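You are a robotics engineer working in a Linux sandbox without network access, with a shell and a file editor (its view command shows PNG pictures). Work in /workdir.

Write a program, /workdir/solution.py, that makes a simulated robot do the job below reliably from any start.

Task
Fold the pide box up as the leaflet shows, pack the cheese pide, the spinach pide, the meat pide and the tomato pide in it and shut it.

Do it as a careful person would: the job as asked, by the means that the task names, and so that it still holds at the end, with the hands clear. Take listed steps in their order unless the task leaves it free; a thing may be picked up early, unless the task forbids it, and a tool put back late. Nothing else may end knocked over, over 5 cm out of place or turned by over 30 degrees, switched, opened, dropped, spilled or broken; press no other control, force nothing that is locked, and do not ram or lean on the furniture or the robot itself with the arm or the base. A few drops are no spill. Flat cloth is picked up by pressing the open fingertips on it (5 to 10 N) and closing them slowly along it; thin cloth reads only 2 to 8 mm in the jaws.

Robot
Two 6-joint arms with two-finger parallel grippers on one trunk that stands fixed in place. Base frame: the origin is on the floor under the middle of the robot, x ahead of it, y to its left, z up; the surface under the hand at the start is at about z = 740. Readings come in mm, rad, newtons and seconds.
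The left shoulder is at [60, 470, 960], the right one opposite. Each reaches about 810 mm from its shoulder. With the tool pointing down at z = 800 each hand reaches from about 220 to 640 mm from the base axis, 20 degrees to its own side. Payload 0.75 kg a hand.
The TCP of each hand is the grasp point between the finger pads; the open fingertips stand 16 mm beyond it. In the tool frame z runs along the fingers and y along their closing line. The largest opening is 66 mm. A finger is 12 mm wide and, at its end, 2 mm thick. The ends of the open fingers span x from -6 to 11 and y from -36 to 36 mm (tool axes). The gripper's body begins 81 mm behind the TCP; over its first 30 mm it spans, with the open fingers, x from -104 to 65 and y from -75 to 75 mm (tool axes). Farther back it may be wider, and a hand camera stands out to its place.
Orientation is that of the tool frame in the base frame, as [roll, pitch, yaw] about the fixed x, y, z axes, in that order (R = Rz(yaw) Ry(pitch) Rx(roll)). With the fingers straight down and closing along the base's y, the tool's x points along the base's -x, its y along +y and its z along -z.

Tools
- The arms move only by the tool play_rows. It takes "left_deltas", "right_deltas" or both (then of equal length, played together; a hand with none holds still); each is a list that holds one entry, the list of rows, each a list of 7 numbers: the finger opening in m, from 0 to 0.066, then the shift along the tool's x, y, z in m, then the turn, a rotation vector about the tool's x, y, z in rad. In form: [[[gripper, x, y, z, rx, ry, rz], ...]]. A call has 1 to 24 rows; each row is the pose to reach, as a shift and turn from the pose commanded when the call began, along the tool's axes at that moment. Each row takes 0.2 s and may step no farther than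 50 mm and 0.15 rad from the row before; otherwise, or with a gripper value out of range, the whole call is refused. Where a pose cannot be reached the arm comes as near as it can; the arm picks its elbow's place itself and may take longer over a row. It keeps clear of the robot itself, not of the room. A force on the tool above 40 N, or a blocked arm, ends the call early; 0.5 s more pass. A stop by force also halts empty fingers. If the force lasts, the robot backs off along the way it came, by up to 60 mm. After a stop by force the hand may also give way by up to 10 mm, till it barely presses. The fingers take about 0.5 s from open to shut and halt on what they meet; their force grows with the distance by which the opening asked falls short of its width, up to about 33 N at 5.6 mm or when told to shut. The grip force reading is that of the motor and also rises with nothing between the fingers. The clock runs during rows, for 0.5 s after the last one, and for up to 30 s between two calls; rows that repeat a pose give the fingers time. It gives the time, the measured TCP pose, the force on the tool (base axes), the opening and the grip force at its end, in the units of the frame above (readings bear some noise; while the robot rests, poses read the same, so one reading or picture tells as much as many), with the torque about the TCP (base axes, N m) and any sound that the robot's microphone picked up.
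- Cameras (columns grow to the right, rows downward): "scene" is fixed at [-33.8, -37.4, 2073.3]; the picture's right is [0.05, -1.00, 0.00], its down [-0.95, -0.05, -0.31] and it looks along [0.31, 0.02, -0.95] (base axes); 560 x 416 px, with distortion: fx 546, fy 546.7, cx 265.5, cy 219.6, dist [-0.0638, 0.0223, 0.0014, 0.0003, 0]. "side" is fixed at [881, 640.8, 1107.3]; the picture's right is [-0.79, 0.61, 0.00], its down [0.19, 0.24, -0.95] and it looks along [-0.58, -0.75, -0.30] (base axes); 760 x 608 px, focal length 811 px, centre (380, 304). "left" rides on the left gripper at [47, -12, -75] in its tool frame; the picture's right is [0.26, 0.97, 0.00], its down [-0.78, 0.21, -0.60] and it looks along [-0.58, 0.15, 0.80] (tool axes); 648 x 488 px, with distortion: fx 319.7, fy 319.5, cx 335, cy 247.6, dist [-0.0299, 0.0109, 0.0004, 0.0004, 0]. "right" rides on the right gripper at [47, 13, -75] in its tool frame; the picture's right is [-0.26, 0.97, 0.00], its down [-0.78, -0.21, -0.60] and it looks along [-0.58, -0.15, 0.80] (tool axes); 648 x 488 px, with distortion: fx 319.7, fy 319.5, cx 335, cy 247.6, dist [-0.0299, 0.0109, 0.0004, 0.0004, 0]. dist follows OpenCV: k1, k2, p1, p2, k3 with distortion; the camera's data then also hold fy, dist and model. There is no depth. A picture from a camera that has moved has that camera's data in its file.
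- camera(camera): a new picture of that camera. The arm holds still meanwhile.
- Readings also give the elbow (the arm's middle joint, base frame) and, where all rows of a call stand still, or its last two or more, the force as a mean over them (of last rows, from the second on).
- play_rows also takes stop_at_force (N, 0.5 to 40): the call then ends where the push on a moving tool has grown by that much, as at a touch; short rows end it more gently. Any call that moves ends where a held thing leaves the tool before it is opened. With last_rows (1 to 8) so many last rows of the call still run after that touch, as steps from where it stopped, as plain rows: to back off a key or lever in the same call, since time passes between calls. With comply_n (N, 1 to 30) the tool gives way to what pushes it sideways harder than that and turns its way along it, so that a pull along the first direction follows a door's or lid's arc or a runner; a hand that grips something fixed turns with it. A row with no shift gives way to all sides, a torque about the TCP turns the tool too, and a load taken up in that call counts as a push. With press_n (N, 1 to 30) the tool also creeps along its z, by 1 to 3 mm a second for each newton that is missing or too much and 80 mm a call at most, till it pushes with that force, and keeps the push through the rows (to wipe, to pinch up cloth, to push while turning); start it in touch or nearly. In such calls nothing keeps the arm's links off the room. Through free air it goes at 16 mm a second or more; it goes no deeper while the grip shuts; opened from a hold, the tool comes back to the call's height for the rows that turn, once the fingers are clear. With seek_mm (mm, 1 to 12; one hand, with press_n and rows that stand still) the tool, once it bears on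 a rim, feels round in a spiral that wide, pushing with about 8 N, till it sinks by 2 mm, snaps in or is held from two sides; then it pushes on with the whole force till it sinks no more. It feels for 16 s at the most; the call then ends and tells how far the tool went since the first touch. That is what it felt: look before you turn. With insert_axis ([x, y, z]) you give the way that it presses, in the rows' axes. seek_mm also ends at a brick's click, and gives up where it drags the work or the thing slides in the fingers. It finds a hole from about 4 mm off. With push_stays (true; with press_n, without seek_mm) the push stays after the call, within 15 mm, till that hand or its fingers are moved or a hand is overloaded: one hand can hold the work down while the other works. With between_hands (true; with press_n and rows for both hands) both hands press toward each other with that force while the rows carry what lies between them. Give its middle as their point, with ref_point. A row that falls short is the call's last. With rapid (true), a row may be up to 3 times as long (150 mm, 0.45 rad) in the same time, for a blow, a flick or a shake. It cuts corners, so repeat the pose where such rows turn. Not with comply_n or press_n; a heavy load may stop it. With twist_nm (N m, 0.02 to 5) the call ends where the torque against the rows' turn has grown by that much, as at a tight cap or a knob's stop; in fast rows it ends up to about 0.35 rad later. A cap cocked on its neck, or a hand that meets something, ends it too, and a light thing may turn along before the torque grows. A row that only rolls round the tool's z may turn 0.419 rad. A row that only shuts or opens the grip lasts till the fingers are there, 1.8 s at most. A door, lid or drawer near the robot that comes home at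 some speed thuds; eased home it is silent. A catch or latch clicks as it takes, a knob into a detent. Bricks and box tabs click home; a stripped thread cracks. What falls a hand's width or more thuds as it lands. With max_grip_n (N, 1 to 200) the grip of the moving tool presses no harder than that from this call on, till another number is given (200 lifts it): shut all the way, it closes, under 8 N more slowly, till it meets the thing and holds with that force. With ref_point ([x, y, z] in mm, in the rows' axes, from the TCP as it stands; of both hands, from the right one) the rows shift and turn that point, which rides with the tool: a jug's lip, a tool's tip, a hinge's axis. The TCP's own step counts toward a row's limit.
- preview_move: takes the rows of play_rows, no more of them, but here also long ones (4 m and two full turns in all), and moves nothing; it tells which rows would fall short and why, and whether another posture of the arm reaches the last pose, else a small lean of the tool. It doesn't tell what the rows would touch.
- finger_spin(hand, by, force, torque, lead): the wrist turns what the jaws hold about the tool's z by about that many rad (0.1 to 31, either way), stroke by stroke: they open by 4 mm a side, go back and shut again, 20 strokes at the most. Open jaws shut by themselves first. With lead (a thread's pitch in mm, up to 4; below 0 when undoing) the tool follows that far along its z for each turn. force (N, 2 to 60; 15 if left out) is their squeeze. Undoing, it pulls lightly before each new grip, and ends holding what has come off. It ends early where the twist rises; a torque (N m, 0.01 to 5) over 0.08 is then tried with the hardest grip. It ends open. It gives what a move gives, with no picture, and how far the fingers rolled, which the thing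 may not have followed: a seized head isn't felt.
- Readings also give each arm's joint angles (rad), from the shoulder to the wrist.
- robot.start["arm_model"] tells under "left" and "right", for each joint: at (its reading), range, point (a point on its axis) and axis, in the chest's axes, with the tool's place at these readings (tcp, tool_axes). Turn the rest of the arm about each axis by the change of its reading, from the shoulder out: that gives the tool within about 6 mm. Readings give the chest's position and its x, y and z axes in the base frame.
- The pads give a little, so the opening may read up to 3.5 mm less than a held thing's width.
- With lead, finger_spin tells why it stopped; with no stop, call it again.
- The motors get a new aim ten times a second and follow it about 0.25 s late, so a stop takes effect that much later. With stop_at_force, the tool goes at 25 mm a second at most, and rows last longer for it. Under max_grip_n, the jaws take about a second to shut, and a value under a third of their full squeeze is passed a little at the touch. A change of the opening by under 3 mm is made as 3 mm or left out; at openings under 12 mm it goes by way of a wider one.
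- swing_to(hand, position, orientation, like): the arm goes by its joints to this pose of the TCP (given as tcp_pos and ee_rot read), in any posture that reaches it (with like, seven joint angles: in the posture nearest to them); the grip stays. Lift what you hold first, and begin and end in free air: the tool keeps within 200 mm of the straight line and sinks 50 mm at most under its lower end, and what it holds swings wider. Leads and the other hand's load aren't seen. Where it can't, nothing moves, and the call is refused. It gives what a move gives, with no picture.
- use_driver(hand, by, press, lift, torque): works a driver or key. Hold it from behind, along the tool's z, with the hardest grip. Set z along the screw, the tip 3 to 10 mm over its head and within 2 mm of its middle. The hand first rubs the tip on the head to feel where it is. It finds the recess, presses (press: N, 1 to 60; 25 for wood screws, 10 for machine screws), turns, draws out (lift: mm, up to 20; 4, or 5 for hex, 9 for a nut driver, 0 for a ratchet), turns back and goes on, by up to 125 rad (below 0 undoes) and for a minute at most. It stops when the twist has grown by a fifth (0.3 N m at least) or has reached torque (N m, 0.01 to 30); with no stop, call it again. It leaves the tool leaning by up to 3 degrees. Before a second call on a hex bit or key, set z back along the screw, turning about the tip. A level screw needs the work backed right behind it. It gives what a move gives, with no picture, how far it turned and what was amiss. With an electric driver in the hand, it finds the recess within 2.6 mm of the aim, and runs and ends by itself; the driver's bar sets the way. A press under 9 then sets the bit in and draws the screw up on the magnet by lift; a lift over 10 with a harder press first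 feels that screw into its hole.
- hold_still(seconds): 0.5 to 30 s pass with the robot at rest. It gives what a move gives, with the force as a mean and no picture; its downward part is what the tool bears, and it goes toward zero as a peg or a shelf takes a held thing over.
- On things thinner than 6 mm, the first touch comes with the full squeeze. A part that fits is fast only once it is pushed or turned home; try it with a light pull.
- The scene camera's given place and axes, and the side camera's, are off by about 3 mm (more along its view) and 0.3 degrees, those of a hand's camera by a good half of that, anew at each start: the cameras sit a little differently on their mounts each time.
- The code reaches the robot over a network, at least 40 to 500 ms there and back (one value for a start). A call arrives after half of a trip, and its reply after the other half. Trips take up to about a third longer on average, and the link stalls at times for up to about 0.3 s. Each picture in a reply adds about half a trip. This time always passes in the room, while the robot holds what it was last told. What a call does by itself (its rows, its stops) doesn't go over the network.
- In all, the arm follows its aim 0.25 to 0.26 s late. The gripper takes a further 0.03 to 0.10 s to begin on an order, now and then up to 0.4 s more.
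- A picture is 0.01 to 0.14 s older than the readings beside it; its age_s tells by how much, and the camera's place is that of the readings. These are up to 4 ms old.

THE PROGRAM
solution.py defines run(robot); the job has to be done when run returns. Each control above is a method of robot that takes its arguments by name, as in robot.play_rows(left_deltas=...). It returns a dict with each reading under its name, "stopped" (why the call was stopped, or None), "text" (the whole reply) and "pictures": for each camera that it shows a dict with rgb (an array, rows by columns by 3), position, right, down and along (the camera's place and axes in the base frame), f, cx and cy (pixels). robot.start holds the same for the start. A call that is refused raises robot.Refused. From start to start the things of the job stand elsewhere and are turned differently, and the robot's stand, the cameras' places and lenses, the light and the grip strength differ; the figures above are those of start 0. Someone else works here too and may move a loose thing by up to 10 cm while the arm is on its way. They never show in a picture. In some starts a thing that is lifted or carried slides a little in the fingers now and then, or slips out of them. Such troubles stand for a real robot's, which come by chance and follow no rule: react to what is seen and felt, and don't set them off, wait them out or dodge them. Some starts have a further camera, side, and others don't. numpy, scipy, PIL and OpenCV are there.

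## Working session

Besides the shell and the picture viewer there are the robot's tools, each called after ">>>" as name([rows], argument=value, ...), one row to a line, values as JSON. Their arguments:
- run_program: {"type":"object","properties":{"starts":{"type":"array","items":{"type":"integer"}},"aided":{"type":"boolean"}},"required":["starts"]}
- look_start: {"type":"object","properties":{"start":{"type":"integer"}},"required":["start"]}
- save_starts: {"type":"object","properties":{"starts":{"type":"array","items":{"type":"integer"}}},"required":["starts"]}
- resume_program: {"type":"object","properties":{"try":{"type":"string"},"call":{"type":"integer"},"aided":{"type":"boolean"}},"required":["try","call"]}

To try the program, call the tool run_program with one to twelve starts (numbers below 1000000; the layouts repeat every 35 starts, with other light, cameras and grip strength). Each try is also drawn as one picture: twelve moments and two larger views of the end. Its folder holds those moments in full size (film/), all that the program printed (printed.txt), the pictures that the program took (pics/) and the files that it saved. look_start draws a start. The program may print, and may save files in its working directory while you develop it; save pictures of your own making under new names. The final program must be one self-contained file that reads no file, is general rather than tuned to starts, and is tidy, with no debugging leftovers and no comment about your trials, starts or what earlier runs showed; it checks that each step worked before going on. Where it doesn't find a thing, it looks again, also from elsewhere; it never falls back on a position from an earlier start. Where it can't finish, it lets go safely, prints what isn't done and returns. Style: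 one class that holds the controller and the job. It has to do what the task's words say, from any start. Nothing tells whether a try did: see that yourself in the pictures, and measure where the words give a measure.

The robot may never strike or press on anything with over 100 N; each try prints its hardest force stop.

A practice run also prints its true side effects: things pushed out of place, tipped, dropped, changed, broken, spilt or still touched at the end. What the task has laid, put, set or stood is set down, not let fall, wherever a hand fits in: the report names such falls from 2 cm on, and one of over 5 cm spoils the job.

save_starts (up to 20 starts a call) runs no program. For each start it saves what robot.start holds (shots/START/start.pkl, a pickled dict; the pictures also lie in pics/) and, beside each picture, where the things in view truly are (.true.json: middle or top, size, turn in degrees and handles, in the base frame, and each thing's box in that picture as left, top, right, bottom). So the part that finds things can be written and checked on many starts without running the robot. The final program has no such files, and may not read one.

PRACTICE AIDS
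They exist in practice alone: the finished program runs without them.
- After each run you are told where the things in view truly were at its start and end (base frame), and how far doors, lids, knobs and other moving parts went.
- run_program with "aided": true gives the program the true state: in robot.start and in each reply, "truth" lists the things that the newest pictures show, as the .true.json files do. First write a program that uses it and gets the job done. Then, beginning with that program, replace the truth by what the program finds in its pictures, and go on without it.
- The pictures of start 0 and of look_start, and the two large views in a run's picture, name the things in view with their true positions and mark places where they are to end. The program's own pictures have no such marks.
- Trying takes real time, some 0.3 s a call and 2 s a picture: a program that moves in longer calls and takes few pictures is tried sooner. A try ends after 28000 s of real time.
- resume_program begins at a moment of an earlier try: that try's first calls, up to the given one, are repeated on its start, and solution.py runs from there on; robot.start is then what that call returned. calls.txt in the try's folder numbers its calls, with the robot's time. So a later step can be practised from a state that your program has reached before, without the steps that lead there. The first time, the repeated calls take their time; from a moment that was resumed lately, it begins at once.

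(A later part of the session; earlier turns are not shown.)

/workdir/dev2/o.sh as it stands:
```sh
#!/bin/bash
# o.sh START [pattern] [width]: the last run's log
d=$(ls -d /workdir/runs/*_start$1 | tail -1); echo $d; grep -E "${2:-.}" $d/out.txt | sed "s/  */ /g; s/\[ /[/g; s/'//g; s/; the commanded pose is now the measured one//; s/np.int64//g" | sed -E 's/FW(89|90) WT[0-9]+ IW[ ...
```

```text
truly, at the start (base frame, mm): pide box middle [354.0, -22.0, 741.0], turned 13.0 degrees; cheese pide middle [562.0, -205.0, 763.0], turned 90.0 degrees; pide box inside top [353.0, -21.0, 743.0], turned 13.0 degrees; spinach pide middle [569.0, -51.0, 762.0], turned 85.0 degrees; meat pide middle [576.0, 103.0, 762.0], turned 89.0 degrees; tomato pide middle [584.0, 257.0, 763.0], turned 84.0 degrees; pide box right back ear middle [460.0, 116.0, 741.0], turned to 0.0 degrees (shut 90.0, open 0.0); pide box back wall middle [328.0, 85.0, 741.0], turned to -0.0 degrees (shut 90.0, open 0.0); pide box right lid wing middle [426.0, 220.0, 741.0], turned to 0.0 degrees (shut 90.0, open 0.0); pide box lid middle [304.0, 188.0, 741.0], turned to 0.0 degrees (shut 90.0, open 0.0); pide box right side middle [486.0, 9.0, 741.0], turned to 0.0 degrees (shut 90.0, open 0.0); pide box lid flap middle [281.0, 287.0, 741.0], turned to 0.0 degrees (shut 90.0, open 0.0); pide box wall top middle [385.0, -157.0, 741.0], turned to -0.0 degrees (shut 90.0, open 0.0); pide box front wall middle [379.0, -130.0, 741.0], turned to -0.0 degrees (shut 90.0, open 0.0); pide box left front ear middle [248.0, -163.0, 741.0], turned to -0.0 degrees (shut 90.0, open 0.0); pide box inner wall middle [391.0, -183.0, 741.0], turned to -0.0 degrees (shut 90.0, open 0.0)
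truly, at the end (base frame, mm): pide box middle [333.0, -4.0, 741.0], turned 3.0 degrees; cheese pide middle [408.0, 3.0, 754.0], turned 94.0 degrees; pide box inside top [333.0, -2.0, 743.0], turned 3.0 degrees; spinach pide middle [259.0, -1.0, 753.0], turned 93.0 degrees; meat pide middle [365.0, 2.0, 753.0], turned 93.0 degrees; tomato pide middle [312.0, -1.0, 754.0], turned 92.0 degrees; pide box wall top middle [337.0, -87.0, 790.0], turned to 87.4 degrees (shut 90.0, open 0.0); pide box left front ear middle [255.0, -91.0, 765.0], turned to 89.6 degrees (shut 90.0, open 0.0); mosaic lamp shade middle [420.0, 700.0, 799.0], turned -90.0 degrees; pide box front wall middle [337.0, -90.0, 766.0], turned to 89.4 degrees (shut 90.0, open 0.0); pide box inner wall middle [337.0, -84.0, 766.0], turned to 92.5 degrees (shut 90.0, open 0.0); pide box lid flap middle [336.0, -79.0, 764.0], turned to 84.3 degrees (shut 90.0, open 0.0); pide box right front ear middle [418.0, -83.0, 765.0], turned to 89.6 degrees (shut 90.0, open 0.0); pide box back wall middle [328.0, 84.0, 766.0], turned to 87.5 degrees (shut 90.0, open 0.0); pide box left back ear middle [245.0, 75.0, 765.0], turned to 89.5 degrees (shut 90.0, open 0.0); pide box left side middle [222.0, -9.0, 766.0], turned to 91.2 degrees (shut 90.0, open 0.0)
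truly, parts that move: pide box right back ear turns from 90 (shut) to 0 (open) degrees: 0 at the start, -19.6 to 147.9 on the way, 89.5 at the end; pide box back wall turns from 90 (shut) to 0 (open) degrees: -0 at the start, -0.9 to 90.6 on the way, 87.5 at the end; pide box right lid wing turns from 90 (shut) to 0 (open) degrees: 0 at the start, 0 to 172 on the way, 91.9 at the end; pide box lid turns from 90 (shut) to 0 (open) degrees: 0 at the start, -0.3 to 94.6 on the way, 94.5 at the end; pide box right side turns from 90 (shut) to 0 (open) degrees: 0 at the start, -0.1 to 143.1 on the way, 91.3 at the end; pide box lid flap turns from 90 (shut) to 0 (open) degrees: 0 at the start, -17.8 to 109.8 on the way, 84.3 at the end; pide box wall top turns from 90 (shut) to 0 (open) degrees: -0 at the start, -0.6 to 91 on the way, 87.4 at the end; pide box front wall turns from 90 (shut) to 0 (open) degrees: -0 at the start, -0.2 to 90.6 on the way, 89.4 at the end
The box is folded, packed and shut.

start 96: the program ran to its end; ended at 948 s after 427 calls; force stops 0; side effects: none; picture: runs/086_start96/film.png
truly, at the start (base frame, mm): pide box middle [335.0, 33.0, 741.0], turned 6.0 degrees; cheese pide middle [584.0, 247.0, 763.0], turned -88.0 degrees; pide box inside top [335.0, 35.0, 743.0], turned 6.0 degrees; spinach pide middle [583.0, 93.0, 762.0], turned -93.0 degrees; meat pide middle [581.0, -61.0, 762.0], turned -89.0 degrees; tomato pide middle [579.0, -215.0, 763.0], turned -94.0 degrees; pide box inner wall middle [351.0, -131.0, 741.0], turned to -0.0 degrees (shut 90.0, open 0.0); pide box wall top middle [348.0, -105.0, 741.0], turned to -0.0 degrees (shut 90.0, open 0.0); pide box front wall middle [346.0, -77.0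, 741.0], turned to -0.0 degrees (shut 90.0, open 0.0); pide box right front ear middle [481.0, -66.0, 741.0], turned to -0.0 degrees (shut 90.0, open 0.0); pide box back wall middle [324.0, 143.0, 741.0], turned to -0.0 degrees (shut 90.0, open 0.0); pide box lid middle [314.0, 248.0, 741.0], turned to 0.0 degrees (shut 90.0, open 0.0); pide box right back ear middle [459.0, 156.0, 741.0], turned to 0.0 degrees (shut 90.0, open 0.0); pide box right lid wing middle [439.0, 263.0, 741.0], turned to 0.0 degrees (shut 90.0, open 0.0); pide box left front ear middle [211.0, -92.0, 741.0], turned to -0.0 degrees (shut 90.0, open 0.0); pide box right side middle [470.0, 46.0, 741.0], turned to 0.0 degrees (shut 90.0, open 0.0)
truly, at the end (base frame, mm): pide box middle [336.0, -9.0, 741.0], turned 2.0 degrees; cheese pide middle [410.0, 0.0, 754.0], turned -91.0 degrees; pide box inside top [336.0, -8.0, 743.0], turned 2.0 degrees; spinach pide middle [262.0, -5.0, 753.0], turned -89.0 degrees; meat pide middle [369.0, -5.0, 753.0], turned -89.0 degrees; tomato pide middle [315.0, -6.0, 754.0], turned -89.0 degrees; pide box wall top middle [338.0, -93.0, 790.0], turned to 85.3 degrees (shut 90.0, open 0.0); pide box left front ear middle [256.0, -95.0, 765.0], turned to 89.6 degrees (shut 90.0, open 0.0); pide box front wall middle [338.0, -96.0, 766.0], turned to 89.4 degrees (shut 90.0, open 0.0); pide box inner wall middle [338.0, -89.0, 767.0], turned to 93.8 degrees (shut 90.0, open 0.0); pide box lid flap middle [338.0, -84.0, 763.0], turned to 84.9 degrees (shut 90.0, open 0.0); pide box right front ear middle [420.0, -91.0, 765.0], turned to 89.6 degrees (shut 90.0, open 0.0); pide box back wall middle [334.0, 78.0, 766.0], turned to 87.5 degrees (shut 90.0,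 open 0.0); pide box left side middle [225.0, -12.0, 766.0], turned to 91.2 degrees (shut 90.0, open 0.0); pide box left back ear middle [250.0, 72.0, 765.0], turned to 89.5 degrees (shut 90.0, open 0.0); mosaic lamp shade middle [420.0, 800.0, 799.0], turned -90.0 degrees
truly, parts that move: pide box inner wall turns from 90 (shut) to 0 (open) degrees: -0 at the start, -0 to 124 on the way, 93.8 at the end; pide box wall top turns from 90 (shut) to 0 (open) degrees: -0 at the start, -1.1 to 89.8 on the way, 85.3 at the end; pide box front wall turns from 90 (shut) to 0 (open) degrees: -0 at the start, -0.2 to 90.8 on the way, 89.4 at the end; pide box right front ear turns from 90 (shut) to 0 (open) degrees: -0 at the start, -22.4 to 154.3 on the way, 89.6 at the end; pide box back wall turns from 90 (shut) to 0 (open) degrees: -0 at the start, -0.8 to 90.6 on the way, 87.5 at the end; pide box lid turns from 90 (shut) to 0 (open) degrees: 0 at the start, -0.7 to 94.8 on the way, 94.8 at the end; pide box right back ear turns from 90 (shut) to 0 (open) degrees: 0 at the start, -21.1 to 150.6 on the way, 89.5 at the end; pide box right lid wing turns from 90 (shut) to 0 (open) degrees: 0 at the start, 0 to 172 on the way, 92.8 at the end
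The box is folded, packed and shut.

start 97: the program ran to its end; ended at 980 s after 462 calls; force stops 0; side effects: none; picture: runs/086_start97/film.png
truly, at the start (base frame, mm): pide box middle [317.0, -50.0, 741.0], turned 9.0 degrees; cheese pide middle [566.0, 306.0, 763.0], turned -85.0 degrees; pide box inside top [317.0, -48.0, 743.0], turned 9.0 degrees; spinach pide middle [570.0, 152.0, 762.0], turned -90.0 degrees; meat pide middle [574.0, -2.0, 762.0], turned -86.0 degrees; tomato pide middle [578.0, -156.0, 763.0], turned -91.0 degrees; mosaic lamp shade middle [420.0, 700.0, 799.0], turned -90.0 degrees; brass shade ring middle [350.0, 820.0, 747.0], turned -90.0 degrees; pide box front wall middle [335.0, -159.0, 741.0], turned to -0.0 degrees (shut 90.0, open 0.0); pide box wall top middle [340.0, -186.0, 741.0], turned to -0.0 degrees (shut 90.0, open 0.0); pide box inner wall middle [344.0, -213.0, 741.0], turned to -0.0 degrees (shut 90.0, open 0.0); pide box right front ear middle [469.0, -139.0, 741.0], turned to -0.0 degrees (shut 90.0, open 0.0); pide box right side middle [451.0, -28.0, 741.0], turned to 0.0 degrees (shut 90.0, open 0.0); pide box left front ear middle [202.0, -183.0, 741.0], turned to -0.0 degrees (shut 90.0, open 0.0); pide box left side middle [183.0, -72.0, 741.0], turned to 0.0 degrees (shut 90.0, open 0.0); pide box back wall middle [299.0, 59.0, 741.0], turned to -0.0 degrees (shut 90.0, open 0.0)
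truly, at the end (base frame, mm): pide box middle [343.0, -9.0, 741.0], turned 0.0 degrees; cheese pide middle [416.0, -3.0, 754.0], turned -92.0 degrees; pide box inside top [343.0, -7.0, 743.0], turned 0.0 degrees; spinach pide middle [270.0, -2.0, 753.0], turned -91.0 degrees; meat pide middle [374.0, -2.0, 753.0], turned -92.0 degrees; tomato pide middle [323.0, -7.0, 754.0], turned -91.0 degrees; mosaic lamp shade middle [420.0, 700.0, 799.0], turned -90.0 degrees; pide box wall top middle [343.0, -92.0, 790.0], turned to 86.7 degrees (shut 90.0, open 0.0); pide box left front ear middle [261.0, -92.0, 765.0], turned to 89.6 degrees (shut 90.0, open 0.0); pide box front wall middle [343.0, -96.0, 766.0], turned to 89.4 degrees (shut 90.0, open 0.0); pide box inner wall middle [343.0, -89.0, 766.0], turned to 92.4 degrees (shut 90.0, open 0.0); pide box lid flap middle [343.0, -84.0, 763.0], turned to 84.9 degrees (shut 90.0, open 0.0); pide box right front ear middle [425.0, -92.0, 765.0], turned to 89.6 degrees (shut 90.0, open 0.0); pide box left side middle [232.0, -9.0, 766.0], turned to 91.2 degrees (shut 90.0, open 0.0); pide box lid middle [343.0, -2.0, 786.0], turned to 94.8 degrees (shut 90.0, open 0.0); pide box left lid wing middle [237.0, -4.0, 768.0], turned to 92.3 degrees (shut 90.0, open 0.0)
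truly, parts that move: pide box front wall turns from 90 (shut) to 0 (open) degrees: -0 at the start, -0.3 to 90.6 on the way, 89.4 at the end; pide box wall top turns from 90 (shut) to 0 (open) degrees: -0 at the start, -0.4 to 90.3 on the way, 86.7 at the end; pide box inner wall turns from 90 (shut) to 0 (open) degrees: -0 at the start, -0 to 122.8 on the way, 92.4 at the end; pide box right front ear turns from 90 (shut) to 0 (open) degrees: -0 at the start, -22.7 to 154.2 on the way, 89.6 at the end; pide box right side turns from 90 (shut) to 0 (open) degrees: 0 at the start, -0.1 to 143.9 on the way, 91.2 at the end; pide box left front ear turns from 90 (shut) to 0 (open) degrees: -0 at the start, -22.7 to 157.6 on the way, 89.6 at the end; pide box left side turns from 90 (shut) to 0 (open) degrees: 0 at the start, 0 to 143.1 on the way, 91.2 at the end; pide box back wall turns from 90 (shut) to 0 (open) degrees: -0 at the start, -1.3 to 90.5 on the way, 87.5 at the end
The box is folded, packed and shut.

start 98: the program ran to its end; ended at 874 s after 434 calls; force stops 0; side effects: none; picture: runs/086_start98/film.png
truly, at the start (base frame, mm): pide box middle [342.0, -70.0, 741.0], turned 5.0 degrees; cheese pide middle [567.0, 263.0, 763.0], turned -86.0 degrees; pide box inside top [341.0, -68.0, 743.0], turned 5.0 degrees; spinach pide middle [568.0, 109.0, 762.0], turned -91.0 degrees; meat pide middle [570.0, -45.0, 762.0], turned -87.0 degrees; tomato pide middle [571.0, -199.0, 763.0], turned -92.0 degrees; pide box wall top middle [353.0, -208.0, 741.0], turned to -0.0 degrees (shut 90.0, open 0.0); pide box front wall middle [351.0, -180.0, 741.0], turned to -0.0 degrees (shut 90.0, open 0.0); pide box inner wall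 middle [355.0, -234.0, 741.0], turned to -0.0 degrees (shut 90.0, open 0.0); pide box right front ear middle [486.0, -171.0, 741.0], turned to -0.0 degrees (shut 90.0, open 0.0); pide box left front ear middle [216.0, -193.0, 741.0], turned to -0.0 degrees (shut 90.0, open 0.0); pide box right side middle [477.0, -59.0, 741.0], turned to 0.0 degrees (shut 90.0, open 0.0); pide box left side middle [206.0, -81.0, 741.0], turned to 0.0 degrees (shut 90.0, open 0.0); pide box lid middle [324.0, 146.0, 741.0], turned to 0.0 degrees (shut 90.0, open 0.0); pide box lid flap middle [316.0, 246.0, 741.0], turned to 0.0 degrees (shut 90.0, open 0.0); pide box left lid wing middle [199.0, 138.0, 741.0], turned to 0.0 degrees (shut 90.0, open 0.0)
truly, at the end (base frame, mm): pide box middle [336.0, -42.0, 741.0], turned -1.0 degrees; cheese pide middle [567.0, 263.0, 763.0], turned -86.0 degrees; pide box inside top [336.0, -40.0, 743.0], turned -1.0 degrees; spinach pide middle [568.0, 109.0, 762.0], turned -91.0 degrees; meat pide middle [570.0, -45.0, 762.0], turned -87.0 degrees; tomato pide middle [571.0, -199.0, 763.0], turned -92.0 degrees; pide box lid flap middle [340.0, 276.0, 742.0], turned to 1.2 degrees (shut 90.0, open 0.0); pide box wall top middle [335.0, -125.0, 790.0], turned to 76.1 degrees (shut 90.0, open 0.0); pide box left front ear middle [253.0, -124.0, 765.0], turned to 89.6 degrees (shut 90.0, open 0.0); pide box front wall middle [335.0, -128.0, 766.0], turned to 89.6 degrees (shut 90.0, open 0.0); pide box inner wall middle [335.0, -121.0, 768.0], turned to 102.8 degrees (shut 90.0, open 0.0); mosaic lamp shade middle [420.0, 700.0, 799.0], turned -90.0 degrees; pide box right front ear middle [417.0, -126.0, 765.0], turned to 89.6 degrees (shut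 90.0, open 0.0); pide box left lid wing middle [213.0, 179.0, 742.0], turned to 0.5 degrees (shut 90.0, open 0.0); pide box lid middle [339.0, 175.0, 741.0], turned to -0.0 degrees (shut 90.0, open 0.0); pide box left side middle [225.0, -40.0, 766.0], turned to 91.0 degrees (shut 90.0, open 0.0)
truly, parts that move: pide box wall top turns from 90 (shut) to 0 (open) degrees: -0 at the start, -0.5 to 79.7 on the way, 76.1 at the end; pide box front wall turns from 90 (shut) to 0 (open) degrees: -0 at the start, -0.3 to 91.2 on the way, 89.6 at the end; pide box inner wall turns from 90 (shut) to 0 (open) degrees: -0 at the start, -0 to 123.2 on the way, 102.8 at the end; pide box right front ear turns from 90 (shut) to 0 (open) degrees: -0 at the start, -21.6 to 154.5 on the way, 89.6 at the end; pide box left front ear turns from 90 (shut) to 0 (open) degrees: -0 at the start, -21.8 to 157.7 on the way, 89.6 at the end; pide box right side turns from 90 (shut) to 0 (open) degrees: 0 at the start, -0.1 to 144 on the way, 91 at the end; pide box left side turns from 90 (shut) to 0 (open) degrees: 0 at the start, 0 to 143.6 on the way, 91 at the end; pide box lid turns from 90 (shut) to 0 (open) degrees: 0 at the start, -0.5 to 0.1 on the way, -0 at the end
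Could not raise the lid: the flap stays flat
Could not raise the lid: the flap stays flat
Could not raise the lid: the flap stays flat
Could not raise the lid: the flap stays flat
Not done: raise the lid; fold the far wing; fold the near wing; fold the flap; pack the cheese pide; pack the spinach pide; pack the meat pide; pack the tomato pide; shut the lid

start 99: the program ran to its end; ended at 843 s after 436 calls; force stops 0; side effects: none; picture: runs/086_start99/film.png
truly, at the start (base frame, mm): pide box middle [402.0, -2.0, 741.0], turned 18.0 degrees; cheese pide middle [594.0, 255.0, 763.0], turned -82.0 degrees; pide box inside top [401.0, 0.0, 743.0], turned 18.0 degrees; spinach pide middle [607.0, 102.0, 762.0], turned -87.0 degrees; meat pide middle [621.0, -51.0, 762.0], turned -83.0 degrees; tomato pide middle [635.0, -205.0, 763.0], turned -88.0 degrees; pide box left front ear middle [307.0, -150.0, 741.0], turned to -0.0 degrees (shut 90.0, open 0.0); pide box left side middle [273.0, -43.0, 741.0], turned to 0.0 degrees (shut 90.0, open 0.0); pide box front wall middle [435.0, -107.0, 741.0], turned to -0.0 degrees (shut 90.0, open 0.0); pide box wall top middle [444.0, -133.0, 741.0], turned to -0.0 degrees (shut 90.0, open 0.0); pide box inner wall middle [452.0, -159.0, 741.0], turned to -0.0 degrees (shut 90.0, open 0.0); pide box back wall middle [368.0, 104.0, 741.0], turned to -0.0 degrees (shut 90.0, open 0.0); pide box lid middle [336.0, 204.0, 741.0], turned to 0.0 degrees (shut 90.0, open 0.0); pide box left lid wing middle [216.0, 169.0, 741.0], turned to 0.0 degrees (shut 90.0, open 0.0); pide box left back ear middle [239.0, 62.0, 741.0], turned to 0.0 degrees (shut 90.0, open 0.0); pide box lid flap middle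 [305.0, 301.0, 741.0], turned to 0.0 degrees (shut 90.0, open 0.0)
truly, at the end (base frame, mm): pide box middle [326.0, -12.0, 741.0], turned 0.0 degrees; cheese pide middle [399.0, -6.0, 754.0], turned -91.0 degrees; pide box inside top [326.0, -10.0, 743.0], turned 0.0 degrees; spinach pide middle [251.0, -3.0, 753.0], turned -91.0 degrees; meat pide middle [357.0, -11.0, 753.0], turned -89.0 degrees; tomato pide middle [305.0, -13.0, 754.0], turned -94.0 degrees; pide box wall top middle [327.0, -95.0, 790.0], turned to 85.0 degrees (shut 90.0, open 0.0); pide box left front ear middle [245.0, -95.0, 765.0], turned to 89.6 degrees (shut 90.0, open 0.0); pide box front wall middle [327.0, -98.0, 766.0], turned to 89.4 degrees (shut 90.0, open 0.0); pide box inner wall middle [327.0, -91.0, 767.0], turned to 94.2 degrees (shut 90.0, open 0.0); pide box lid flap middle [327.0, -87.0, 763.0], turned to 84.9 degrees (shut 90.0, open 0.0); pide box right front ear middle [408.0, -95.0, 765.0], turned to 89.6 degrees (shut 90.0, open 0.0); mosaic lamp shade middle [470.0, 750.0, 799.0], turned -90.0 degrees; pide box lid middle [326.0, -4.0, 786.0], turned to 94.7 degrees (shut 90.0, open 0.0); pide box back wall middle [326.0, 76.0, 766.0], turned to 87.5 degrees (shut 90.0, open 0.0); pide box left side middle [215.0, -12.0, 766.0], turned to 91.2 degrees (shut 90.0, open 0.0)
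truly, parts that move: pide box left front ear turns from 90 (shut) to 0 (open) degrees: -0 at the start, -22.4 to 156.8 on the way, 89.6 at the end; pide box left side turns from 90 (shut) to 0 (open) degrees: 0 at the start, -0.1 to 142 on the way, 91.2 at the end; pide box front wall turns from 90 (shut) to 0 (open) degrees: -0 at the start, -0.3 to 90.7 on the way, 89.4 at the end; pide box wall top turns from 90 (shut) to 0 (open) degrees: -0 at the start, -0 to 90 on the way, 85 at the end; pide box inner wall turns from 90 (shut) to 0 (open) degrees: -0 at the start, -0 to 123.6 on the way, 94.2 at the end; pide box back wall turns from 90 (shut) to 0 (open) degrees: -0 at the start, -0.8 to 90.5 on the way, 87.5 at the end; pide box lid turns from 90 (shut) to 0 (open) degrees: 0 at the start, -1.6 to 94.8 on the way, 94.7 at the end; pide box left lid wing turns from 90 (shut) to 0 (open) degrees: 0 at the start, 0 to 172 on the way, 91.8 at the end
The box is folded, packed and shut.

start 100: the program ran to its end; ended at 942 s after 428 calls; force stops 0; side effects: none; picture: runs/086_start100/film.png
truly, at the start (base frame, mm): pide box middle [356.0, -85.0, 741.0], turned 2.0 degrees; cheese pide middle [593.0, 227.0, 763.0], turned -83.0 degrees; pide box inside top [356.0, -83.0, 743.0], turned 2.0 degrees; spinach pide middle [605.0, 74.0, 762.0], turned -88.0 degrees; meat pide middle [616.0, -80.0, 762.0], turned -84.0 degrees; tomato pide middle [628.0, -234.0, 763.0], turned -89.0 degrees; pide box lid middle [349.0, 131.0, 741.0], turned to 0.0 degrees (shut 90.0, open 0.0); pide box lid flap middle [345.0, 232.0, 741.0], turned to 0.0 degrees (shut 90.0, open 0.0); pide box right lid wing middle [474.0, 139.0, 741.0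], turned to 0.0 degrees (shut 90.0, open 0.0); pide box back wall middle [353.0, 26.0, 741.0], turned to -0.0 degrees (shut 90.0, open 0.0); pide box right back ear middle [488.0, 30.0, 741.0], turned to 0.0 degrees (shut 90.0, open 0.0); pide box left lid wing middle [223.0, 130.0, 741.0], turned to 0.0 degrees (shut 90.0, open 0.0); pide box front wall middle [360.0, -196.0, 741.0], turned to -0.0 degrees (shut 90.0, open 0.0); pide box wall top middle [361.0, -223.0, 741.0], turned to -0.0 degrees (shut 90.0, open 0.0); pide box inner wall middle [362.0, -250.0, 741.0], turned to -0.0 degrees (shut 90.0, open 0.0); pide box right front ear middle [496.0, -192.0, 741.0], turned to -0.0 degrees (shut 90.0, open 0.0)
truly, at the end (base frame, mm): pide box middle [350.0, -11.0, 741.0], turned 3.0 degrees; cheese pide middle [424.0, -2.0, 754.0], turned -88.0 degrees; pide box inside top [350.0, -9.0, 743.0], turned 3.0 degrees; spinach pide middle [275.0, -11.0, 753.0], turned -87.0 degrees; meat pide middle [382.0, -4.0, 753.0], turned -86.0 degrees; tomato pide middle [330.0, -6.0, 754.0], turned -88.0 degrees; pide box wall top middle [355.0, -94.0, 790.0], turned to 89.3 degrees (shut 90.0, open 0.0); pide box left front ear middle [274.0, -99.0, 765.0], turned to 89.6 degrees (shut 90.0, open 0.0); pide box front wall middle [355.0, -98.0, 766.0], turned to 89.5 degrees (shut 90.0, open 0.0); pide box inner wall middle [355.0, -91.0, 766.0], turned to 91.2 degrees (shut 90.0, open 0.0); pide box lid flap middle [355.0, -86.0, 773.0], turned to 86.4 degrees (shut 90.0, open 0.0); mosaic lamp shade middle [470.0, 700.0, 799.0], turned -90.0 degrees; pide box right front ear middle [437.0, -89.0, 765.0], turned to 89.6 degrees (shut 90.0, open 0.0); pide box left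 lid wing middle [244.0, -13.0, 772.0], turned to 92.6 degrees (shut 90.0, open 0.0); pide box left side middle [240.0, -17.0, 766.0], turned to 91.2 degrees (shut 90.0, open 0.0); pide box lid middle [350.0, -4.0, 791.0], turned to 91.7 degrees (shut 90.0, open 0.0)
truly, parts that move: pide box lid turns from 90 (shut) to 0 (open) degrees: 0 at the start, -0.8 to 91.8 on the way, 91.7 at the end; pide box lid flap turns from 90 (shut) to 0 (open) degrees: 0 at the start, -17.1 to 110.3 on the way, 86.4 at the end; pide box right lid wing turns from 90 (shut) to 0 (open) degrees: 0 at the start, 0 to 172 on the way, 92.2 at the end; pide box back wall turns from 90 (shut) to 0 (open) degrees: -0 at the start, -0.7 to 90.6 on the way, 87.3 at the end; pide box right back ear turns from 90 (shut) to 0 (open) degrees: 0 at the start, -22.1 to 151.2 on the way, 89.5 at the end; pide box left lid wing turns from 90 (shut) to 0 (open) degrees: 0 at the start, 0 to 172 on the way, 92.6 at the end; pide box front wall turns from 90 (shut) to 0 (open) degrees: -0 at the start, -0.3 to 91.3 on the way, 89.5 at the end; pide box wall top turns from 90 (shut) to 0 (open) degrees: -0 at the start, -0.6 to 90.9 on the way, 89.3 at the end
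The box is folded, packed and shut.

start 101: the program ran to its end; ended at 842 s after 424 calls; force stops 0; side effects: none; picture: runs/086_start101/film.png
truly, at the start (base frame, mm): pide box middle [305.0, -13.0, 741.0], turned -15.0 degrees; cheese pide middle [546.0, 346.0, 763.0], turned -83.0 degrees; pide box inside top [305.0, -11.0, 743.0], turned -15.0 degrees; spinach pide middle [555.0, 192.0, 762.0], turned -88.0 degrees; meat pide middle [565.0, 38.0, 762.0], turned -84.0 degrees; tomato pide middle [574.0, -115.0, 763.0], turned -89.0 degrees; pide box lid flap middle [386.0, 294.0, 741.0], turned to 0.0 degrees (shut 90.0, open 0.0); pide box front wall middle [277.0, -120.0, 741.0], turned to -0.0 degrees (shut 90.0, open 0.0); pide box wall top middle [270.0, -146.0, 741.0], turned to -0.0 degrees (shut 90.0, open 0.0); pide box lid middle [360.0, 197.0, 741.0], turned to 0.0 degrees (shut 90.0, open 0.0); pide box inner wall middle [263.0, -172.0, 741.0], turned to -0.0 degrees (shut 90.0, open 0.0); pide box right front ear middle [407.0, -156.0, 741.0], turned to -0.0 degrees (shut 90.0, open 0.0); pide box right lid wing middle [482.0, 168.0, 741.0], turned to 0.0 degrees (shut 90.0, open 0.0); pide box right side middle [436.0, -47.0, 741.0], turned to 0.0 degrees (shut 90.0, open 0.0); pide box left lid wing middle [240.0, 232.0, 741.0], turned to 0.0 degrees (shut 90.0, open 0.0); pide box back wall middle [333.0, 95.0, 741.0], turned to -0.0 degrees (shut 90.0, open 0.0)
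truly, at the end (base frame, mm): pide box middle [343.0, -13.0, 741.0], turned 2.0 degrees; cheese pide middle [416.0, -3.0, 754.0], turned -89.0 degrees; pide box inside top [343.0, -11.0, 743.0], turned 2.0 degrees; spinach pide middle [271.0, -10.0, 753.0], turned -90.0 degrees; meat pide middle [374.0, -7.0, 753.0], turned -89.0 degrees; tomato pide middle [322.0, -11.0, 754.0], turned -90.0 degrees; pide box wall top middle [346.0, -96.0, 790.0], turned to 86.7 degrees (shut 90.0, open 0.0); pide box front wall middle [346.0, -100.0, 766.0], turned to 89.4 degrees (shut 90.0, open 0.0); pide box inner wall middle [346.0, -93.0, 766.0], turned to 92.8 degrees (shut 90.0, open 0.0); pide box lid flap middle [346.0, -88.0, 764.0], turned to 84.7 degrees (shut 90.0, open 0.0); pide box right front ear middle [428.0, -93.0, 765.0], turned to 89.6 degrees (shut 90.0, open 0.0); mosaic lamp shade middle [420.0, 750.0, 799.0], turned -90.0 degrees; pide box left side middle [232.0, -16.0, 766.0], turned to 91.3 degrees (shut 90.0, open 0.0); pide box left lid wing middle [237.0, -12.0, 768.0], turned to 91.8 degrees (shut 90.0, open 0.0); pide box back wall middle [340.0, 75.0, 766.0], turned to 87.5 degrees (shut 90.0, open 0.0); pide box left back ear middle [256.0, 68.0, 765.0], turned to 89.5 degrees (shut 90.0, open 0.0)
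truly, parts that move: pide box lid flap turns from 90 (shut) to 0 (open) degrees: 0 at the start, -14.4 to 109.8 on the way, 84.7 at the end; pide box front wall turns from 90 (shut) to 0 (open) degrees: -0 at the start, -0.2 to 90.8 on the way, 89.4 at the end; pide box wall top turns from 90 (shut) to 0 (open) degrees: -0 at the start, -0.6 to 90.2 on the way, 86.7 at the end; pide box lid turns from 90 (shut) to 0 (open) degrees: 0 at the start, -1.6 to 94.6 on the way, 94.5 at the end; pide box inner wall turns from 90 (shut) to 0 (open) degrees: -0 at the start, -0 to 123.5 on the way, 92.8 at the end; pide box right front ear turns from 90 (shut) to 0 (open) degrees: -0 at the start, -21.9 to 154.6 on the way, 89.6 at the end; pide box right lid wing turns from 90 (shut) to 0 (open) degrees: 0 at the start, 0 to 172 on the way, 91.8 at the end; pide box right side turns from 90 (shut) to 0 (open) degrees: 0 at the start, -0.1 to 143.9 on the way, 91.3 at the end
The box is folded, packed and shut.

start 102: the program ran to its end; ended at 1026 s after 431 calls; force stops 0; side effects: none; picture: runs/086_start102/film.png
truly, at the start (base frame, mm): pide box middle [299.0, 101.0, 741.0], turned -6.0 degrees; cheese pide middle [587.0, 308.0, 763.0], turned -88.0 degrees; pide box inside top [299.0, 103.0, 743.0], turned -6.0 degrees; spinach pide middle [585.0, 154.0, 762.0], turned -93.0 degrees; meat pide middle [583.0, 0.0, 762.0], turned -89.0 degrees; tomato pide middle [580.0, -154.0, 763.0], turned -94.0 degrees; pide box back wall middle [311.0, 211.0, 741.0], turned to -0.0 degrees (shut 90.0, open 0.0); pide box right back ear middle [445.0, 196.0, 741.0], turned to 0.0 degrees (shut 90.0, open 0.0); pide box lid middle [322.0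, 316.0, 741.0], turned to 0.0 degrees (shut 90.0, open 0.0); pide box right lid wing middle [447.0, 306.0, 741.0], turned to 0.0 degrees (shut 90.0, open 0.0); pide box right side middle [434.0, 87.0, 741.0], turned to 0.0 degrees (shut 90.0, open 0.0); pide box left back ear middle [176.0, 225.0, 741.0], turned to 0.0 degrees (shut 90.0, open 0.0); pide box left lid wing middle [198.0, 333.0, 741.0], turned to 0.0 degrees (shut 90.0, open 0.0); pide box lid flap middle [333.0, 417.0, 741.0], turned to 0.0 degrees (shut 90.0, open 0.0); pide box left side middle [164.0, 116.0, 741.0], turned to 0.0 degrees (shut 90.0, open 0.0); pide box front wall middle [287.0, -9.0, 741.0], turned to -0.0 degrees (shut 90.0, open 0.0)
truly, at the end (base frame, mm): pide box middle [339.0, -7.0, 741.0], turned 3.0 degrees; cheese pide middle [413.0, 1.0, 754.0], turned -89.0 degrees; pide box inside top [339.0, -5.0, 743.0], turned 3.0 degrees; spinach pide middle [267.0, -5.0, 753.0], turned -88.0 degrees; meat pide middle [371.0, -5.0, 753.0], turned -88.0 degrees; tomato pide middle [319.0, -8.0, 754.0], turned -88.0 degrees; pide box wall top middle [343.0, -90.0, 790.0], turned to 87.3 degrees (shut 90.0, open 0.0); pide box front wall middle [343.0, -94.0, 766.0], turned to 89.4 degrees (shut 90.0, open 0.0); pide box inner wall middle [343.0, -87.0, 766.0], turned to 91.8 degrees (shut 90.0, open 0.0); pide box lid flap middle [343.0, -82.0, 767.0], turned to 86.3 degrees (shut 90.0, open 0.0); pide box right front ear middle [425.0, -86.0, 765.0], turned to 89.6 degrees (shut 90.0, open 0.0); mosaic lamp shade middle [420.0, 800.0, 799.0], turned -90.0 degrees; pide box left side middle [228.0, -12.0, 766.0], turned to 91.2 degrees (shut 90.0, open 0.0); pide box back wall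 middle [335.0, 81.0, 766.0], turned to 87.4 degrees (shut 90.0, open 0.0); pide box left lid wing middle [233.0, -8.0, 770.0], turned to 92.6 degrees (shut 90.0, open 0.0); pide box left back ear middle [251.0, 72.0, 765.0], turned to 89.5 degrees (shut 90.0, open 0.0)
truly, parts that move: pide box back wall turns from 90 (shut) to 0 (open) degrees: -0 at the start, -0.9 to 90.6 on the way, 87.4 at the end; pide box right back ear turns from 90 (shut) to 0 (open) degrees: 0 at the start, -21 to 151.2 on the way, 89.5 at the end; pide box lid turns from 90 (shut) to 0 (open) degrees: 0 at the start, -0.5 to 93.5 on the way, 93.4 at the end; pide box right lid wing turns from 90 (shut) to 0 (open) degrees: 0 at the start, 0 to 172 on the way, 92.4 at the end; pide box right side turns from 90 (shut) to 0 (open) degrees: 0 at the start, 0 to 143.6 on the way, 91.2 at the end; pide box left back ear turns from 90 (shut) to 0 (open) degrees: 0 at the start, -21.8 to 154.6 on the way, 89.5 at the end; pide box left lid wing turns from 90 (shut) to 0 (open) degrees: 0 at the start, 0 to 172 on the way, 92.6 at the end; pide box lid flap turns from 90 (shut) to 0 (open) degrees: 0 at the start, -15.4 to 108.7 on the way, 86.3 at the end
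The box is folded, packed and shut.

start 104: the program ran to its end; ended at 369 s after 198 calls; force stops 1, the hardest at 40 N; side effects: none; picture: runs/086_start104/film.png
truly, at the start (base frame, mm): pide box middle [346.0, 113.0, 741.0], turned -13.0 degrees; cheese pide middle [581.0, 267.0, 763.0], turned -90.0 degrees; pide box inside top [346.0, 115.0, 743.0], turned -13.0 degrees; spinach pide middle [573.0, 114.0, 762.0], turned -95.0 degrees; meat pide middle [565.0, -40.0, 762.0], turned -91.0 degrees; tomato pide middle [557.0, -194.0, 763.0], turned -96.0 degrees; pide box right front ear middle [451.0, -28.0, 741.0], turned to -0.0 degrees (shut 90.0, open 0.0); pide box inner wall middle [307.0, -47.0, 741.0], turned to -0.0 degrees (shut 90.0, open 0.0); pide box back wall middle [372.0, 221.0, 741.0], turned to -0.0 degrees (shut 90.0, open 0.0); pide box wall top middle [314.0, -21.0, 741.0], turned to -0.0 degrees (shut 90.0, open 0.0); pide box front wall middle [320.0, 5.0, 741.0], turned to -0.0 degrees (shut 90.0, open 0.0); pide box lid middle [396.0, 323.0, 741.0], turned to 0.0 degrees (shut 90.0, open 0.0); pide box right back ear middle [503.0, 189.0, 741.0], turned to 0.0 degrees (shut 90.0, open 0.0); pide box left back ear middle [240.0, 252.0, 741.0], turned to 0.0 degrees (shut 90.0, open 0.0); pide box right side middle [478.0, 81.0, 741.0], turned to 0.0 degrees (shut 90.0, open 0.0); pide box left side middle [214.0, 145.0, 741.0], turned to 0.0 degrees (shut 90.0, open 0.0)
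truly, at the end (base frame, mm): pide box middle [364.0, -124.0, 747.0], turned -5.0 degrees; cheese pide middle [585.0, 271.0, 763.0], turned -87.0 degrees; pide box inside top [364.0, -122.0, 748.0], turned -5.0 degrees; spinach pide middle [573.0, 114.0, 762.0], turned -95.0 degrees; meat pide middle [565.0, -40.0, 762.0], turned -91.0 degrees; tomato pide middle [557.0, -194.0, 763.0], turned -96.0 degrees; pide box inner wall middle [353.0, -241.0, 790.0], turned to 67.8 degrees (shut 90.0, open 0.0); pide box wall top middle [352.0, -253.0, 769.0], turned to 28.6 degrees (shut 90.0, open 0.0); pide box left front ear middle [271.0, -205.0, 768.0], turned to 81.0 degrees (shut 90.0, open 0.0); pide box front wall middle [354.0, -231.0, 754.0], turned to 33.7 degrees (shut 90.0, open 0.0); pide box right front ear middle [440.0, -221.0, 768.0], turned to 80.2 degrees (shut 90.0, open 0.0); pide box left side middle [250.0, -115.0, 771.0], turned to 84.6 degrees (shut 90.0, open 0.0); pide box right side middle [477.0, -135.0, 771.0], turned to 85.0 degrees (shut 90.0, open 0.0); pide box lid flap middle [391.0, 192.0, 742.0], turned to 1.3 degrees (shut 90.0, open 0.0); mosaic lamp shade middle [420.0, 750.0, 799.0], turned -90.0 degrees; pide box left lid wing middle [258.0, 105.0, 746.0], turned to 0.8 degrees (shut 90.0, open 0.0)
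truly, parts that move: pide box right front ear turns from 90 (shut) to 0 (open) degrees: -0 at the start, -21.3 to 155 on the way, 80.2 at the end; pide box inner wall turns from 90 (shut) to 0 (open) degrees: -0 at the start, -0 to 124.8 on the way, 67.8 at the end; pide box back wall turns from 90 (shut) to 0 (open) degrees: -0 at the start, -32.4 to 1.8 on the way, -7.2 at the end; pide box wall top turns from 90 (shut) to 0 (open) degrees: -0 at the start, -0.5 to 59.7 on the way, 28.6 at the end; pide box front wall turns from 90 (shut) to 0 (open) degrees: -0 at the start, -0.3 to 91.9 on the way, 33.7 at the end; pide box lid turns from 90 (shut) to 0 (open) degrees: 0 at the start, -1.9 to 26.1 on the way, 2.6 at the end; pide box right back ear turns from 90 (shut) to 0 (open) degrees: 0 at the start, -19.1 to 0.1 on the way, -7.5 at the end; pide box left back ear turns from 90 (shut) to 0 (open) degrees: 0 at the start, -17.6 to 0.2 on the way, -6 at the end
Could not fold and lock the front wall: stopped in row 6 (left hand): the force on the tool passed its limit at 40 N (the readings are from after the stop); the commanded pose is now the measured one
Could not fold and lock the front wall: the front wall is not in the jaws
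Could not fold and lock the front wall: the box has been moved
Could not fold and lock the front wall: the front wall is not in the jaws
Not done: fold and lock the front wall; fold the far back ear; fold the near back ear; raise the lid; fold the far wing; fold the near wing; fold the flap; pack the cheese pide; pack the spinach pide; pack the meat pide; pack the tomato pide; shut the lid
```

```bash
cd /workdir && cp solution.py dev2/final_086.py && for f in geo eyes arms job; do cp dev2/$f.py dev2/${f}_v8.py; done; cd runs; for s in 104; do awk '{d=$2-p; p=$2; if ($1>95) printf "%s:%s(%.1f) ", $1, ($4=="play_rows"?"p":$4=="camera"?"CAM":"H"), d}' 086_start$s/calls.txt; echo; ls 086_start$s/pics | grep png | tail -24 | tr '\n' ' '; echo; ls 086_start$s/film; done; awk '{d=$2-p; p=$2; if ($1>170 && $1<270) printf "%s:%s(%.1f) ", $1, ($4=="play_rows"?"p":$4=="camera"?"CAM":"H"), d}' 086_start98/calls.txt; echo; ls 086_start98/pics | grep png | tail -75 | tr '\n' ' '; cd ../dev2; ./o.sh 18 'heel|nipped|peak|settle|SETB|see left' 200 | sed -n '/40[0-9]s\|4[1-9][0-9]s/p' | head -50
```

```text
96:CAM(0.2) 97:p(1.6) 98:p(1.3) 99:p(3.0) 100:p(1.1) 101:p(4.0) 102:p(4.9) 103:H(10.6) 104:p(3.9) 105:p(3.8) 106:p(3.5) 107:p(2.0) 108:CAM(0.2) 109:CAM(0.6) 110:p(2.4) 111:CAM(0.2) 112:p(3.2) 113:p(1.4) 114:p(1.9) 115:CAM(0.1) 116:p(1.4) 117:CAM(0.2) 118:p(1.2) 119:p(0.9) 120:p(1.8) 121:p(2.0) 122:p(3.2) 123:p(2.3) 124:p(2.5) 125:p(2.3) 126:CAM(0.2) 127:p(1.6) 128:p(1.2) 129:p(3.8) 130:p(1.1) 131:p(3.0) 132:p(3.1) 133:p(3.1) 134:p(2.6) 135:p(3.7) 136:p(2.6) 137:p(1.9) 138:p(2.1) 139:p(1.7) 140:p(1.5) 141:p(1.2) 142:H(3.6) 143:p(1.1) 144:p(2.6) 145:p(1.7) 146:p(1.3) 147:p(1.0) 148:p(1.3) 149:p(1.7) 150:p(2.4) 151:p(3.8) 152:CAM(0.2) 153:CAM(5.8) 154:p(3.4) 155:CAM(0.1) 156:CAM(2.0) 157:p(1.9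) 158:p(1.0) 159:p(1.3) 160:p(1.0) 161:p(1.1) 162:p(1.2) 163:p(2.1) 164:p(2.2) 165:CAM(0.2) 166:CAM(7.3) 167:p(3.4) 168:CAM(0.1) 169:CAM(2.1) 170:p(1.8) 171:p(1.0) 172:p(2.9) 173:p(1.6) 174:p(2.2) 175:CAM(0.1) 176:p(3.6) 177:CAM(0.2) 178:p(3.1) 179:p(1.0) 180:p(1.2) 181:p(1.2) 182:p(2.1) 183:p(2.8) 184:CAM(0.2) 185:CAM(7.4) 186:p(3.0) 187:CAM(0.1) 188:CAM(2.2) 189:p(1.9) 190:p(1.0) 191:p(1.0) 192:p(1.1) 193:p(1.2) 194:p(1.3) 195:p(2.4) 196:p(1.8) 197:CAM(0.1) 198:CAM(8.1) 
103_right.png 112_right.png 128_right.png 129_left.png 131_scene.png 135_right.png 137_right.png 148_right.png 177_scene.png 178_scene.png 180_scene.png 181_right.png 190_scene.png 191_scene.png 193_scene.png 194_right.png 200_right.png 202_scene.png 209_scene.png 210_scene.png 212_scene.png 213_right.png 222_scene.png 223_scene.png 
00_0s.png
01_20s.png
02_46s.png
03_68s.png
04_101s.png
05_126s.png
06_154s.png
07_220s.png
08_275s.png
09_306s.png
10_361s.png
11_369s.png
171:p(2.0) 172:CAM(0.4) 173:p(4.0) 174:CAM(0.3) 175:p(2.1) 176:p(4.0) 177:p(4.2) 178:H(8.8) 179:p(4.4) 180:p(2.1) 181:CAM(0.3) 182:p(3.0) 183:p(1.8) 184:p(1.8) 185:CAM(0.3) 186:p(1.7) 187:CAM(0.3) 188:p(3.6) 189:p(1.6) 190:p(1.4) 191:CAM(0.4) 192:p(1.7) 193:CAM(0.3) 194:p(1.5) 195:p(1.9) 196:p(2.0) 197:p(3.5) 198:p(2.2) 199:p(2.7) 200:p(2.4) 201:CAM(0.2) 202:p(3.2) 203:CAM(0.3) 204:p(1.7) 205:CAM(0.2) 206:p(1.5) 207:p(1.1) 208:p(2.0) 209:p(2.2) 210:p(3.4) 211:p(2.2) 212:p(2.8) 213:p(2.5) 214:CAM(0.3) 215:p(3.2) 216:CAM(0.2) 217:p(1.8) 218:CAM(0.3) 219:p(1.5) 220:p(2.0) 221:p(1.6) 222:p(3.4) 223:p(2.2) 224:p(2.7) 225:p(2.4) 226:CAM(0.3) 227:p(3.2) 228:CAM(0.2) 229:p(1.7) 230:CAM(0.4) 231:p(1.4) 232:p(2.0) 233:p(2.1) 234:p(3.4) 235:p(2.2) 236:p(2.7) 237:p(2.4) 238:CAM(0.3) 239:p(2.2) 240:p(1.2) 241:p(1.4) 242:p(1.4) 243:p(2.4) 244:p(2.8)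 245:CAM(0.3) 246:CAM(8.2) 247:p(2.5) 248:p(3.0) 249:CAM(0.4) 250:p(3.7) 251:p(1.6) 252:p(1.4) 253:CAM(0.3) 254:p(1.7) 255:CAM(0.3) 256:p(1.5) 257:p(2.1) 258:p(1.5) 259:p(3.5) 260:p(2.2) 261:p(2.7) 262:p(2.6) 263:CAM(0.3) 264:p(3.2) 265:CAM(0.3) 266:p(1.7) 267:CAM(0.3) 268:p(1.4) 269:p(2.0) 
125_right.png 126_left.png 128_scene.png 132_right.png 134_right.png 145_right.png 184_left.png 185_right.png 189_scene.png 190_right.png 195_left.png 204_left.png 206_left.png 214_left.png 218_right.png 220_scene.png 224_left.png 226_left.png 235_left.png 237_left.png 239_left.png 249_left.png 251_left.png 253_left.png 262_left.png 264_left.png 266_left.png 274_left.png 282_scene.png 283_scene.png 286_scene.png 290_left.png 292_left.png 300_left.png 303_left.png 305_left.png 313_left.png 315_left.png 317_left.png 327_left.png 329_left.png 331_left.png 342_left.png 349_scene.png 350_scene.png 353_scene.png 357_left.png 359_left.png 368_left.png 370_left.png 372_left.png 381_left.png 383_left.png 385_left.png 394_left.png 396_left.png 398_left.png 406_left.png 413_scene.png 414_scene.png 417_scene.png 421_left.png 423_left.png 431_left.png 433_left.png 435_left.png 444_left.png 446_left.png 448_left.png 456_left.png 458_left.png 460_left.png 470_left.png 477_scene.png 478_scene.png [219 400s] peak left tip [-3. 294.9 1.8] err [-2.7 -0.3 -3.4] rot [-0.2 0.7 0.4] F [-2.9 1.7 16.3] gap 35.6
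[224 407s] see left ok 82/0 tip [-2.7 320.4 62.9] moved [-2. 0.5 -0.5] box [332.9 -11. 0.4] err [1.7 -2.5 0.3] FW88 WT87 IW90 FLAP-3 nbe88 fbe93 | true ns92 nbe92 fs92 fbe88
[226 410s] see left ok 67/0 tip [1.2 322.1 71.4] moved [0.8 -0.7 -0.5] box [331.5 -10.5 0.3] err [0.4 -2.1 0.2] FW88 WT87 IW90 FLAP-2 nbe88 fbe93 | true ns92 nbe92 fs92 fbe88
[228 412s] see left ok 63/0 tip [-1. 313.8 27.4] moved [0.9 -0.1 0.3] box [330.9 -10.5 0.3] err [-0.2 -2.1 0.3] FW88 WT87 IW90 FLAP-2 nbe88 fbe93 | true ns92 nbe92 fs92
[229 413s] settle left [-1.1 0.8 -0.2]
[230 414s] settle left [-0.3 0.2 -0.6]
[231 416s] heel left tip [-0.4 290.7 1.2] err [-0.4 0.7 -1.7] rot [0.1 0.2 0.1] F [7. -4. 12.4] gap 48.3
[232 417s] nipped left tip [-0.4 291.4 1.2] err [-0.4 1.4 -1.7] rot [-0. 0.2 0.2] F [5.4 -1.9 15.3] gap 45.1
[233 420s] peak left tip [-1.1 291.4 1.9] err [-1.1 -0.8 -3.1] rot [-0.5 0.2 0.4] F [-1.9 2.4 17.1] gap 36.2
[238 427s] see left ok 82/0 tip [-2.8 320.5 63.6] moved [-2.3 0.3 -0.3] box [333.2 -10.8 0.4] err [2.1 -2.4 0.3] FW88 WT87 IW90 FLAP-3 nbe88 fbe93 | true ns92 nbe92 fs92 fbe88
[240 430s] see left ok 64/0 tip [1.1 327.2 71.6] moved [0.9 -0.6 -0.4] box [331.8 -10.4 0.4] err [0.7 -2.1 0.3] FW88 WT87 IW90 FLAP-2 nbe88 fbe93 | true ns92 nbe92 fbe88
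[242 432s] see left ok 61/0 tip [0.8 319. 26.6] moved [0.6 -0.3 0.1] box [331.5 -10.3 0.4] err [0.4 -2.1 0.3] FW88 WT87 IW90 nbe88 fbe93 | true ns92 nbe92
[243 433s] settle left [0.8 0. 1.1]
[244 434s] settle left [-0.1 0.2 -1.3]
[245 436s] heel left tip [-1.1 296.1 1. ] err [-1. 1.1 -1.9] rot [0. 0.3 -0.1] F [2.5 -2. 16.6] gap 48.3
[246 437s] nipped left tip [-1.3 296.5 1.1] err [-1.2 -1. -1.7] rot [-0.1 0.1 -0.1] F [3.5 -5.4 14.8] gap 40.2
[247 441s] peak left tip [-2.2 295.8 1.7] err [-2.2 -1.4 -3.4] rot [-0.6 0.2 0.4] F [-2.3 1.5 15.3] gap 35.9
[252 447s] see left ok 82/0 tip [-2.3 321.3 64.1] moved [-2.1 0.5 -0.1] box [333.7 -10.8 0.5] err [2.5 -2.7 0.3] FW88 WT87 IW90 nbe88 fbe93 | true FLAP3 nbe92 fbe88
[252 447s] SETBACK raise the lid the flap stays flat
[267 471s] see left ok 65/0 tip [1.2 325.1 70.9] moved [0.3 0.2 -0.3] box [331.2 -21.2 0.3] err [-0.2 -1.5 0.1] FW88 WT87 IW90 nbe88 fs92 fbe93 | true FLAP3 nbe92 fbe88
[269 473s] see left ok 61/0 tip [0.6 315.3 27. ] moved [0.1 -0. 0. ] box [331.2 -21.2 0.3] err [-0.4 -1.6 0.1] FW88 WT87 IW90 nbe88 fs92 fbe93 | true FLAP3 fbe88
[270 474s] settle left [1.1 -0.8 0.1]
[271 475s] settle left [1.9 -0.9 0.6]
[273 477s] heel left tip [-0.6 292.9 1.1] err [-0.6 0.4 -1.8] rot [0.1 0. -0.1] F [1.8 -1.9 19.4] gap 48.3
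[274 479s] nipped left tip [-0.9 293.2 1. ] err [-0.9 -0.5 -1.9] rot [0.1 -0.1 0. ] F [4.5 -3.2 16. ] gap 42.9
[275 482s] peak left tip [-1.5 294.2 1.9] err [-1.3 -0.9 -3.4] rot [-0.4 0.4 0.3] F [-1.4 3.7 15.1] gap 35.4
[280 489s] see left ok 82/0 tip [-2.5 321.7 63.6] moved [-2.3 1. -0. ] box [333.9 -22.3 0.4] err [2.3 -2.7 0.2] FW88 WT87 IW90 nbe88 fs92 fbe93 | true nbe92 fbe88
[282 492s] see left ok 66/0 tip [1.6 323.6 71. ] moved [1.4 -1.1 -0.2] box [332.5 -21.7 0.4] err [1. -2.2 0.1] FW88 WT87 IW90 nbe88 fs92 fbe93 | true nbe92 fbe88
[284 494s] see left ok 62/0 tip [0.1 316.1 25.9] moved [0.5 -0.1 0.1] box [332.2 -21.6 0.4] err [0.5 -2.2 0.2] FW88 WT87 IW90 nbe88 fs92 fbe93 | true fbe88
[285 495s] settle left [0.3 -0.1 0.7]
[286 497s] heel left tip [-1. 293.5 1.4] err [-0.9 0.7 -1.4] rot [0.2 0.1 -0.2] F [2.1 -1.1 17.4] gap 47.8
[287 498s] nipped left tip [-1.5 295. 1. ] err [-1.4 0.5 -1.8] rot [0.1 0.2 -0. ] F [2.6 -2.2 19.1] gap 41.3
```

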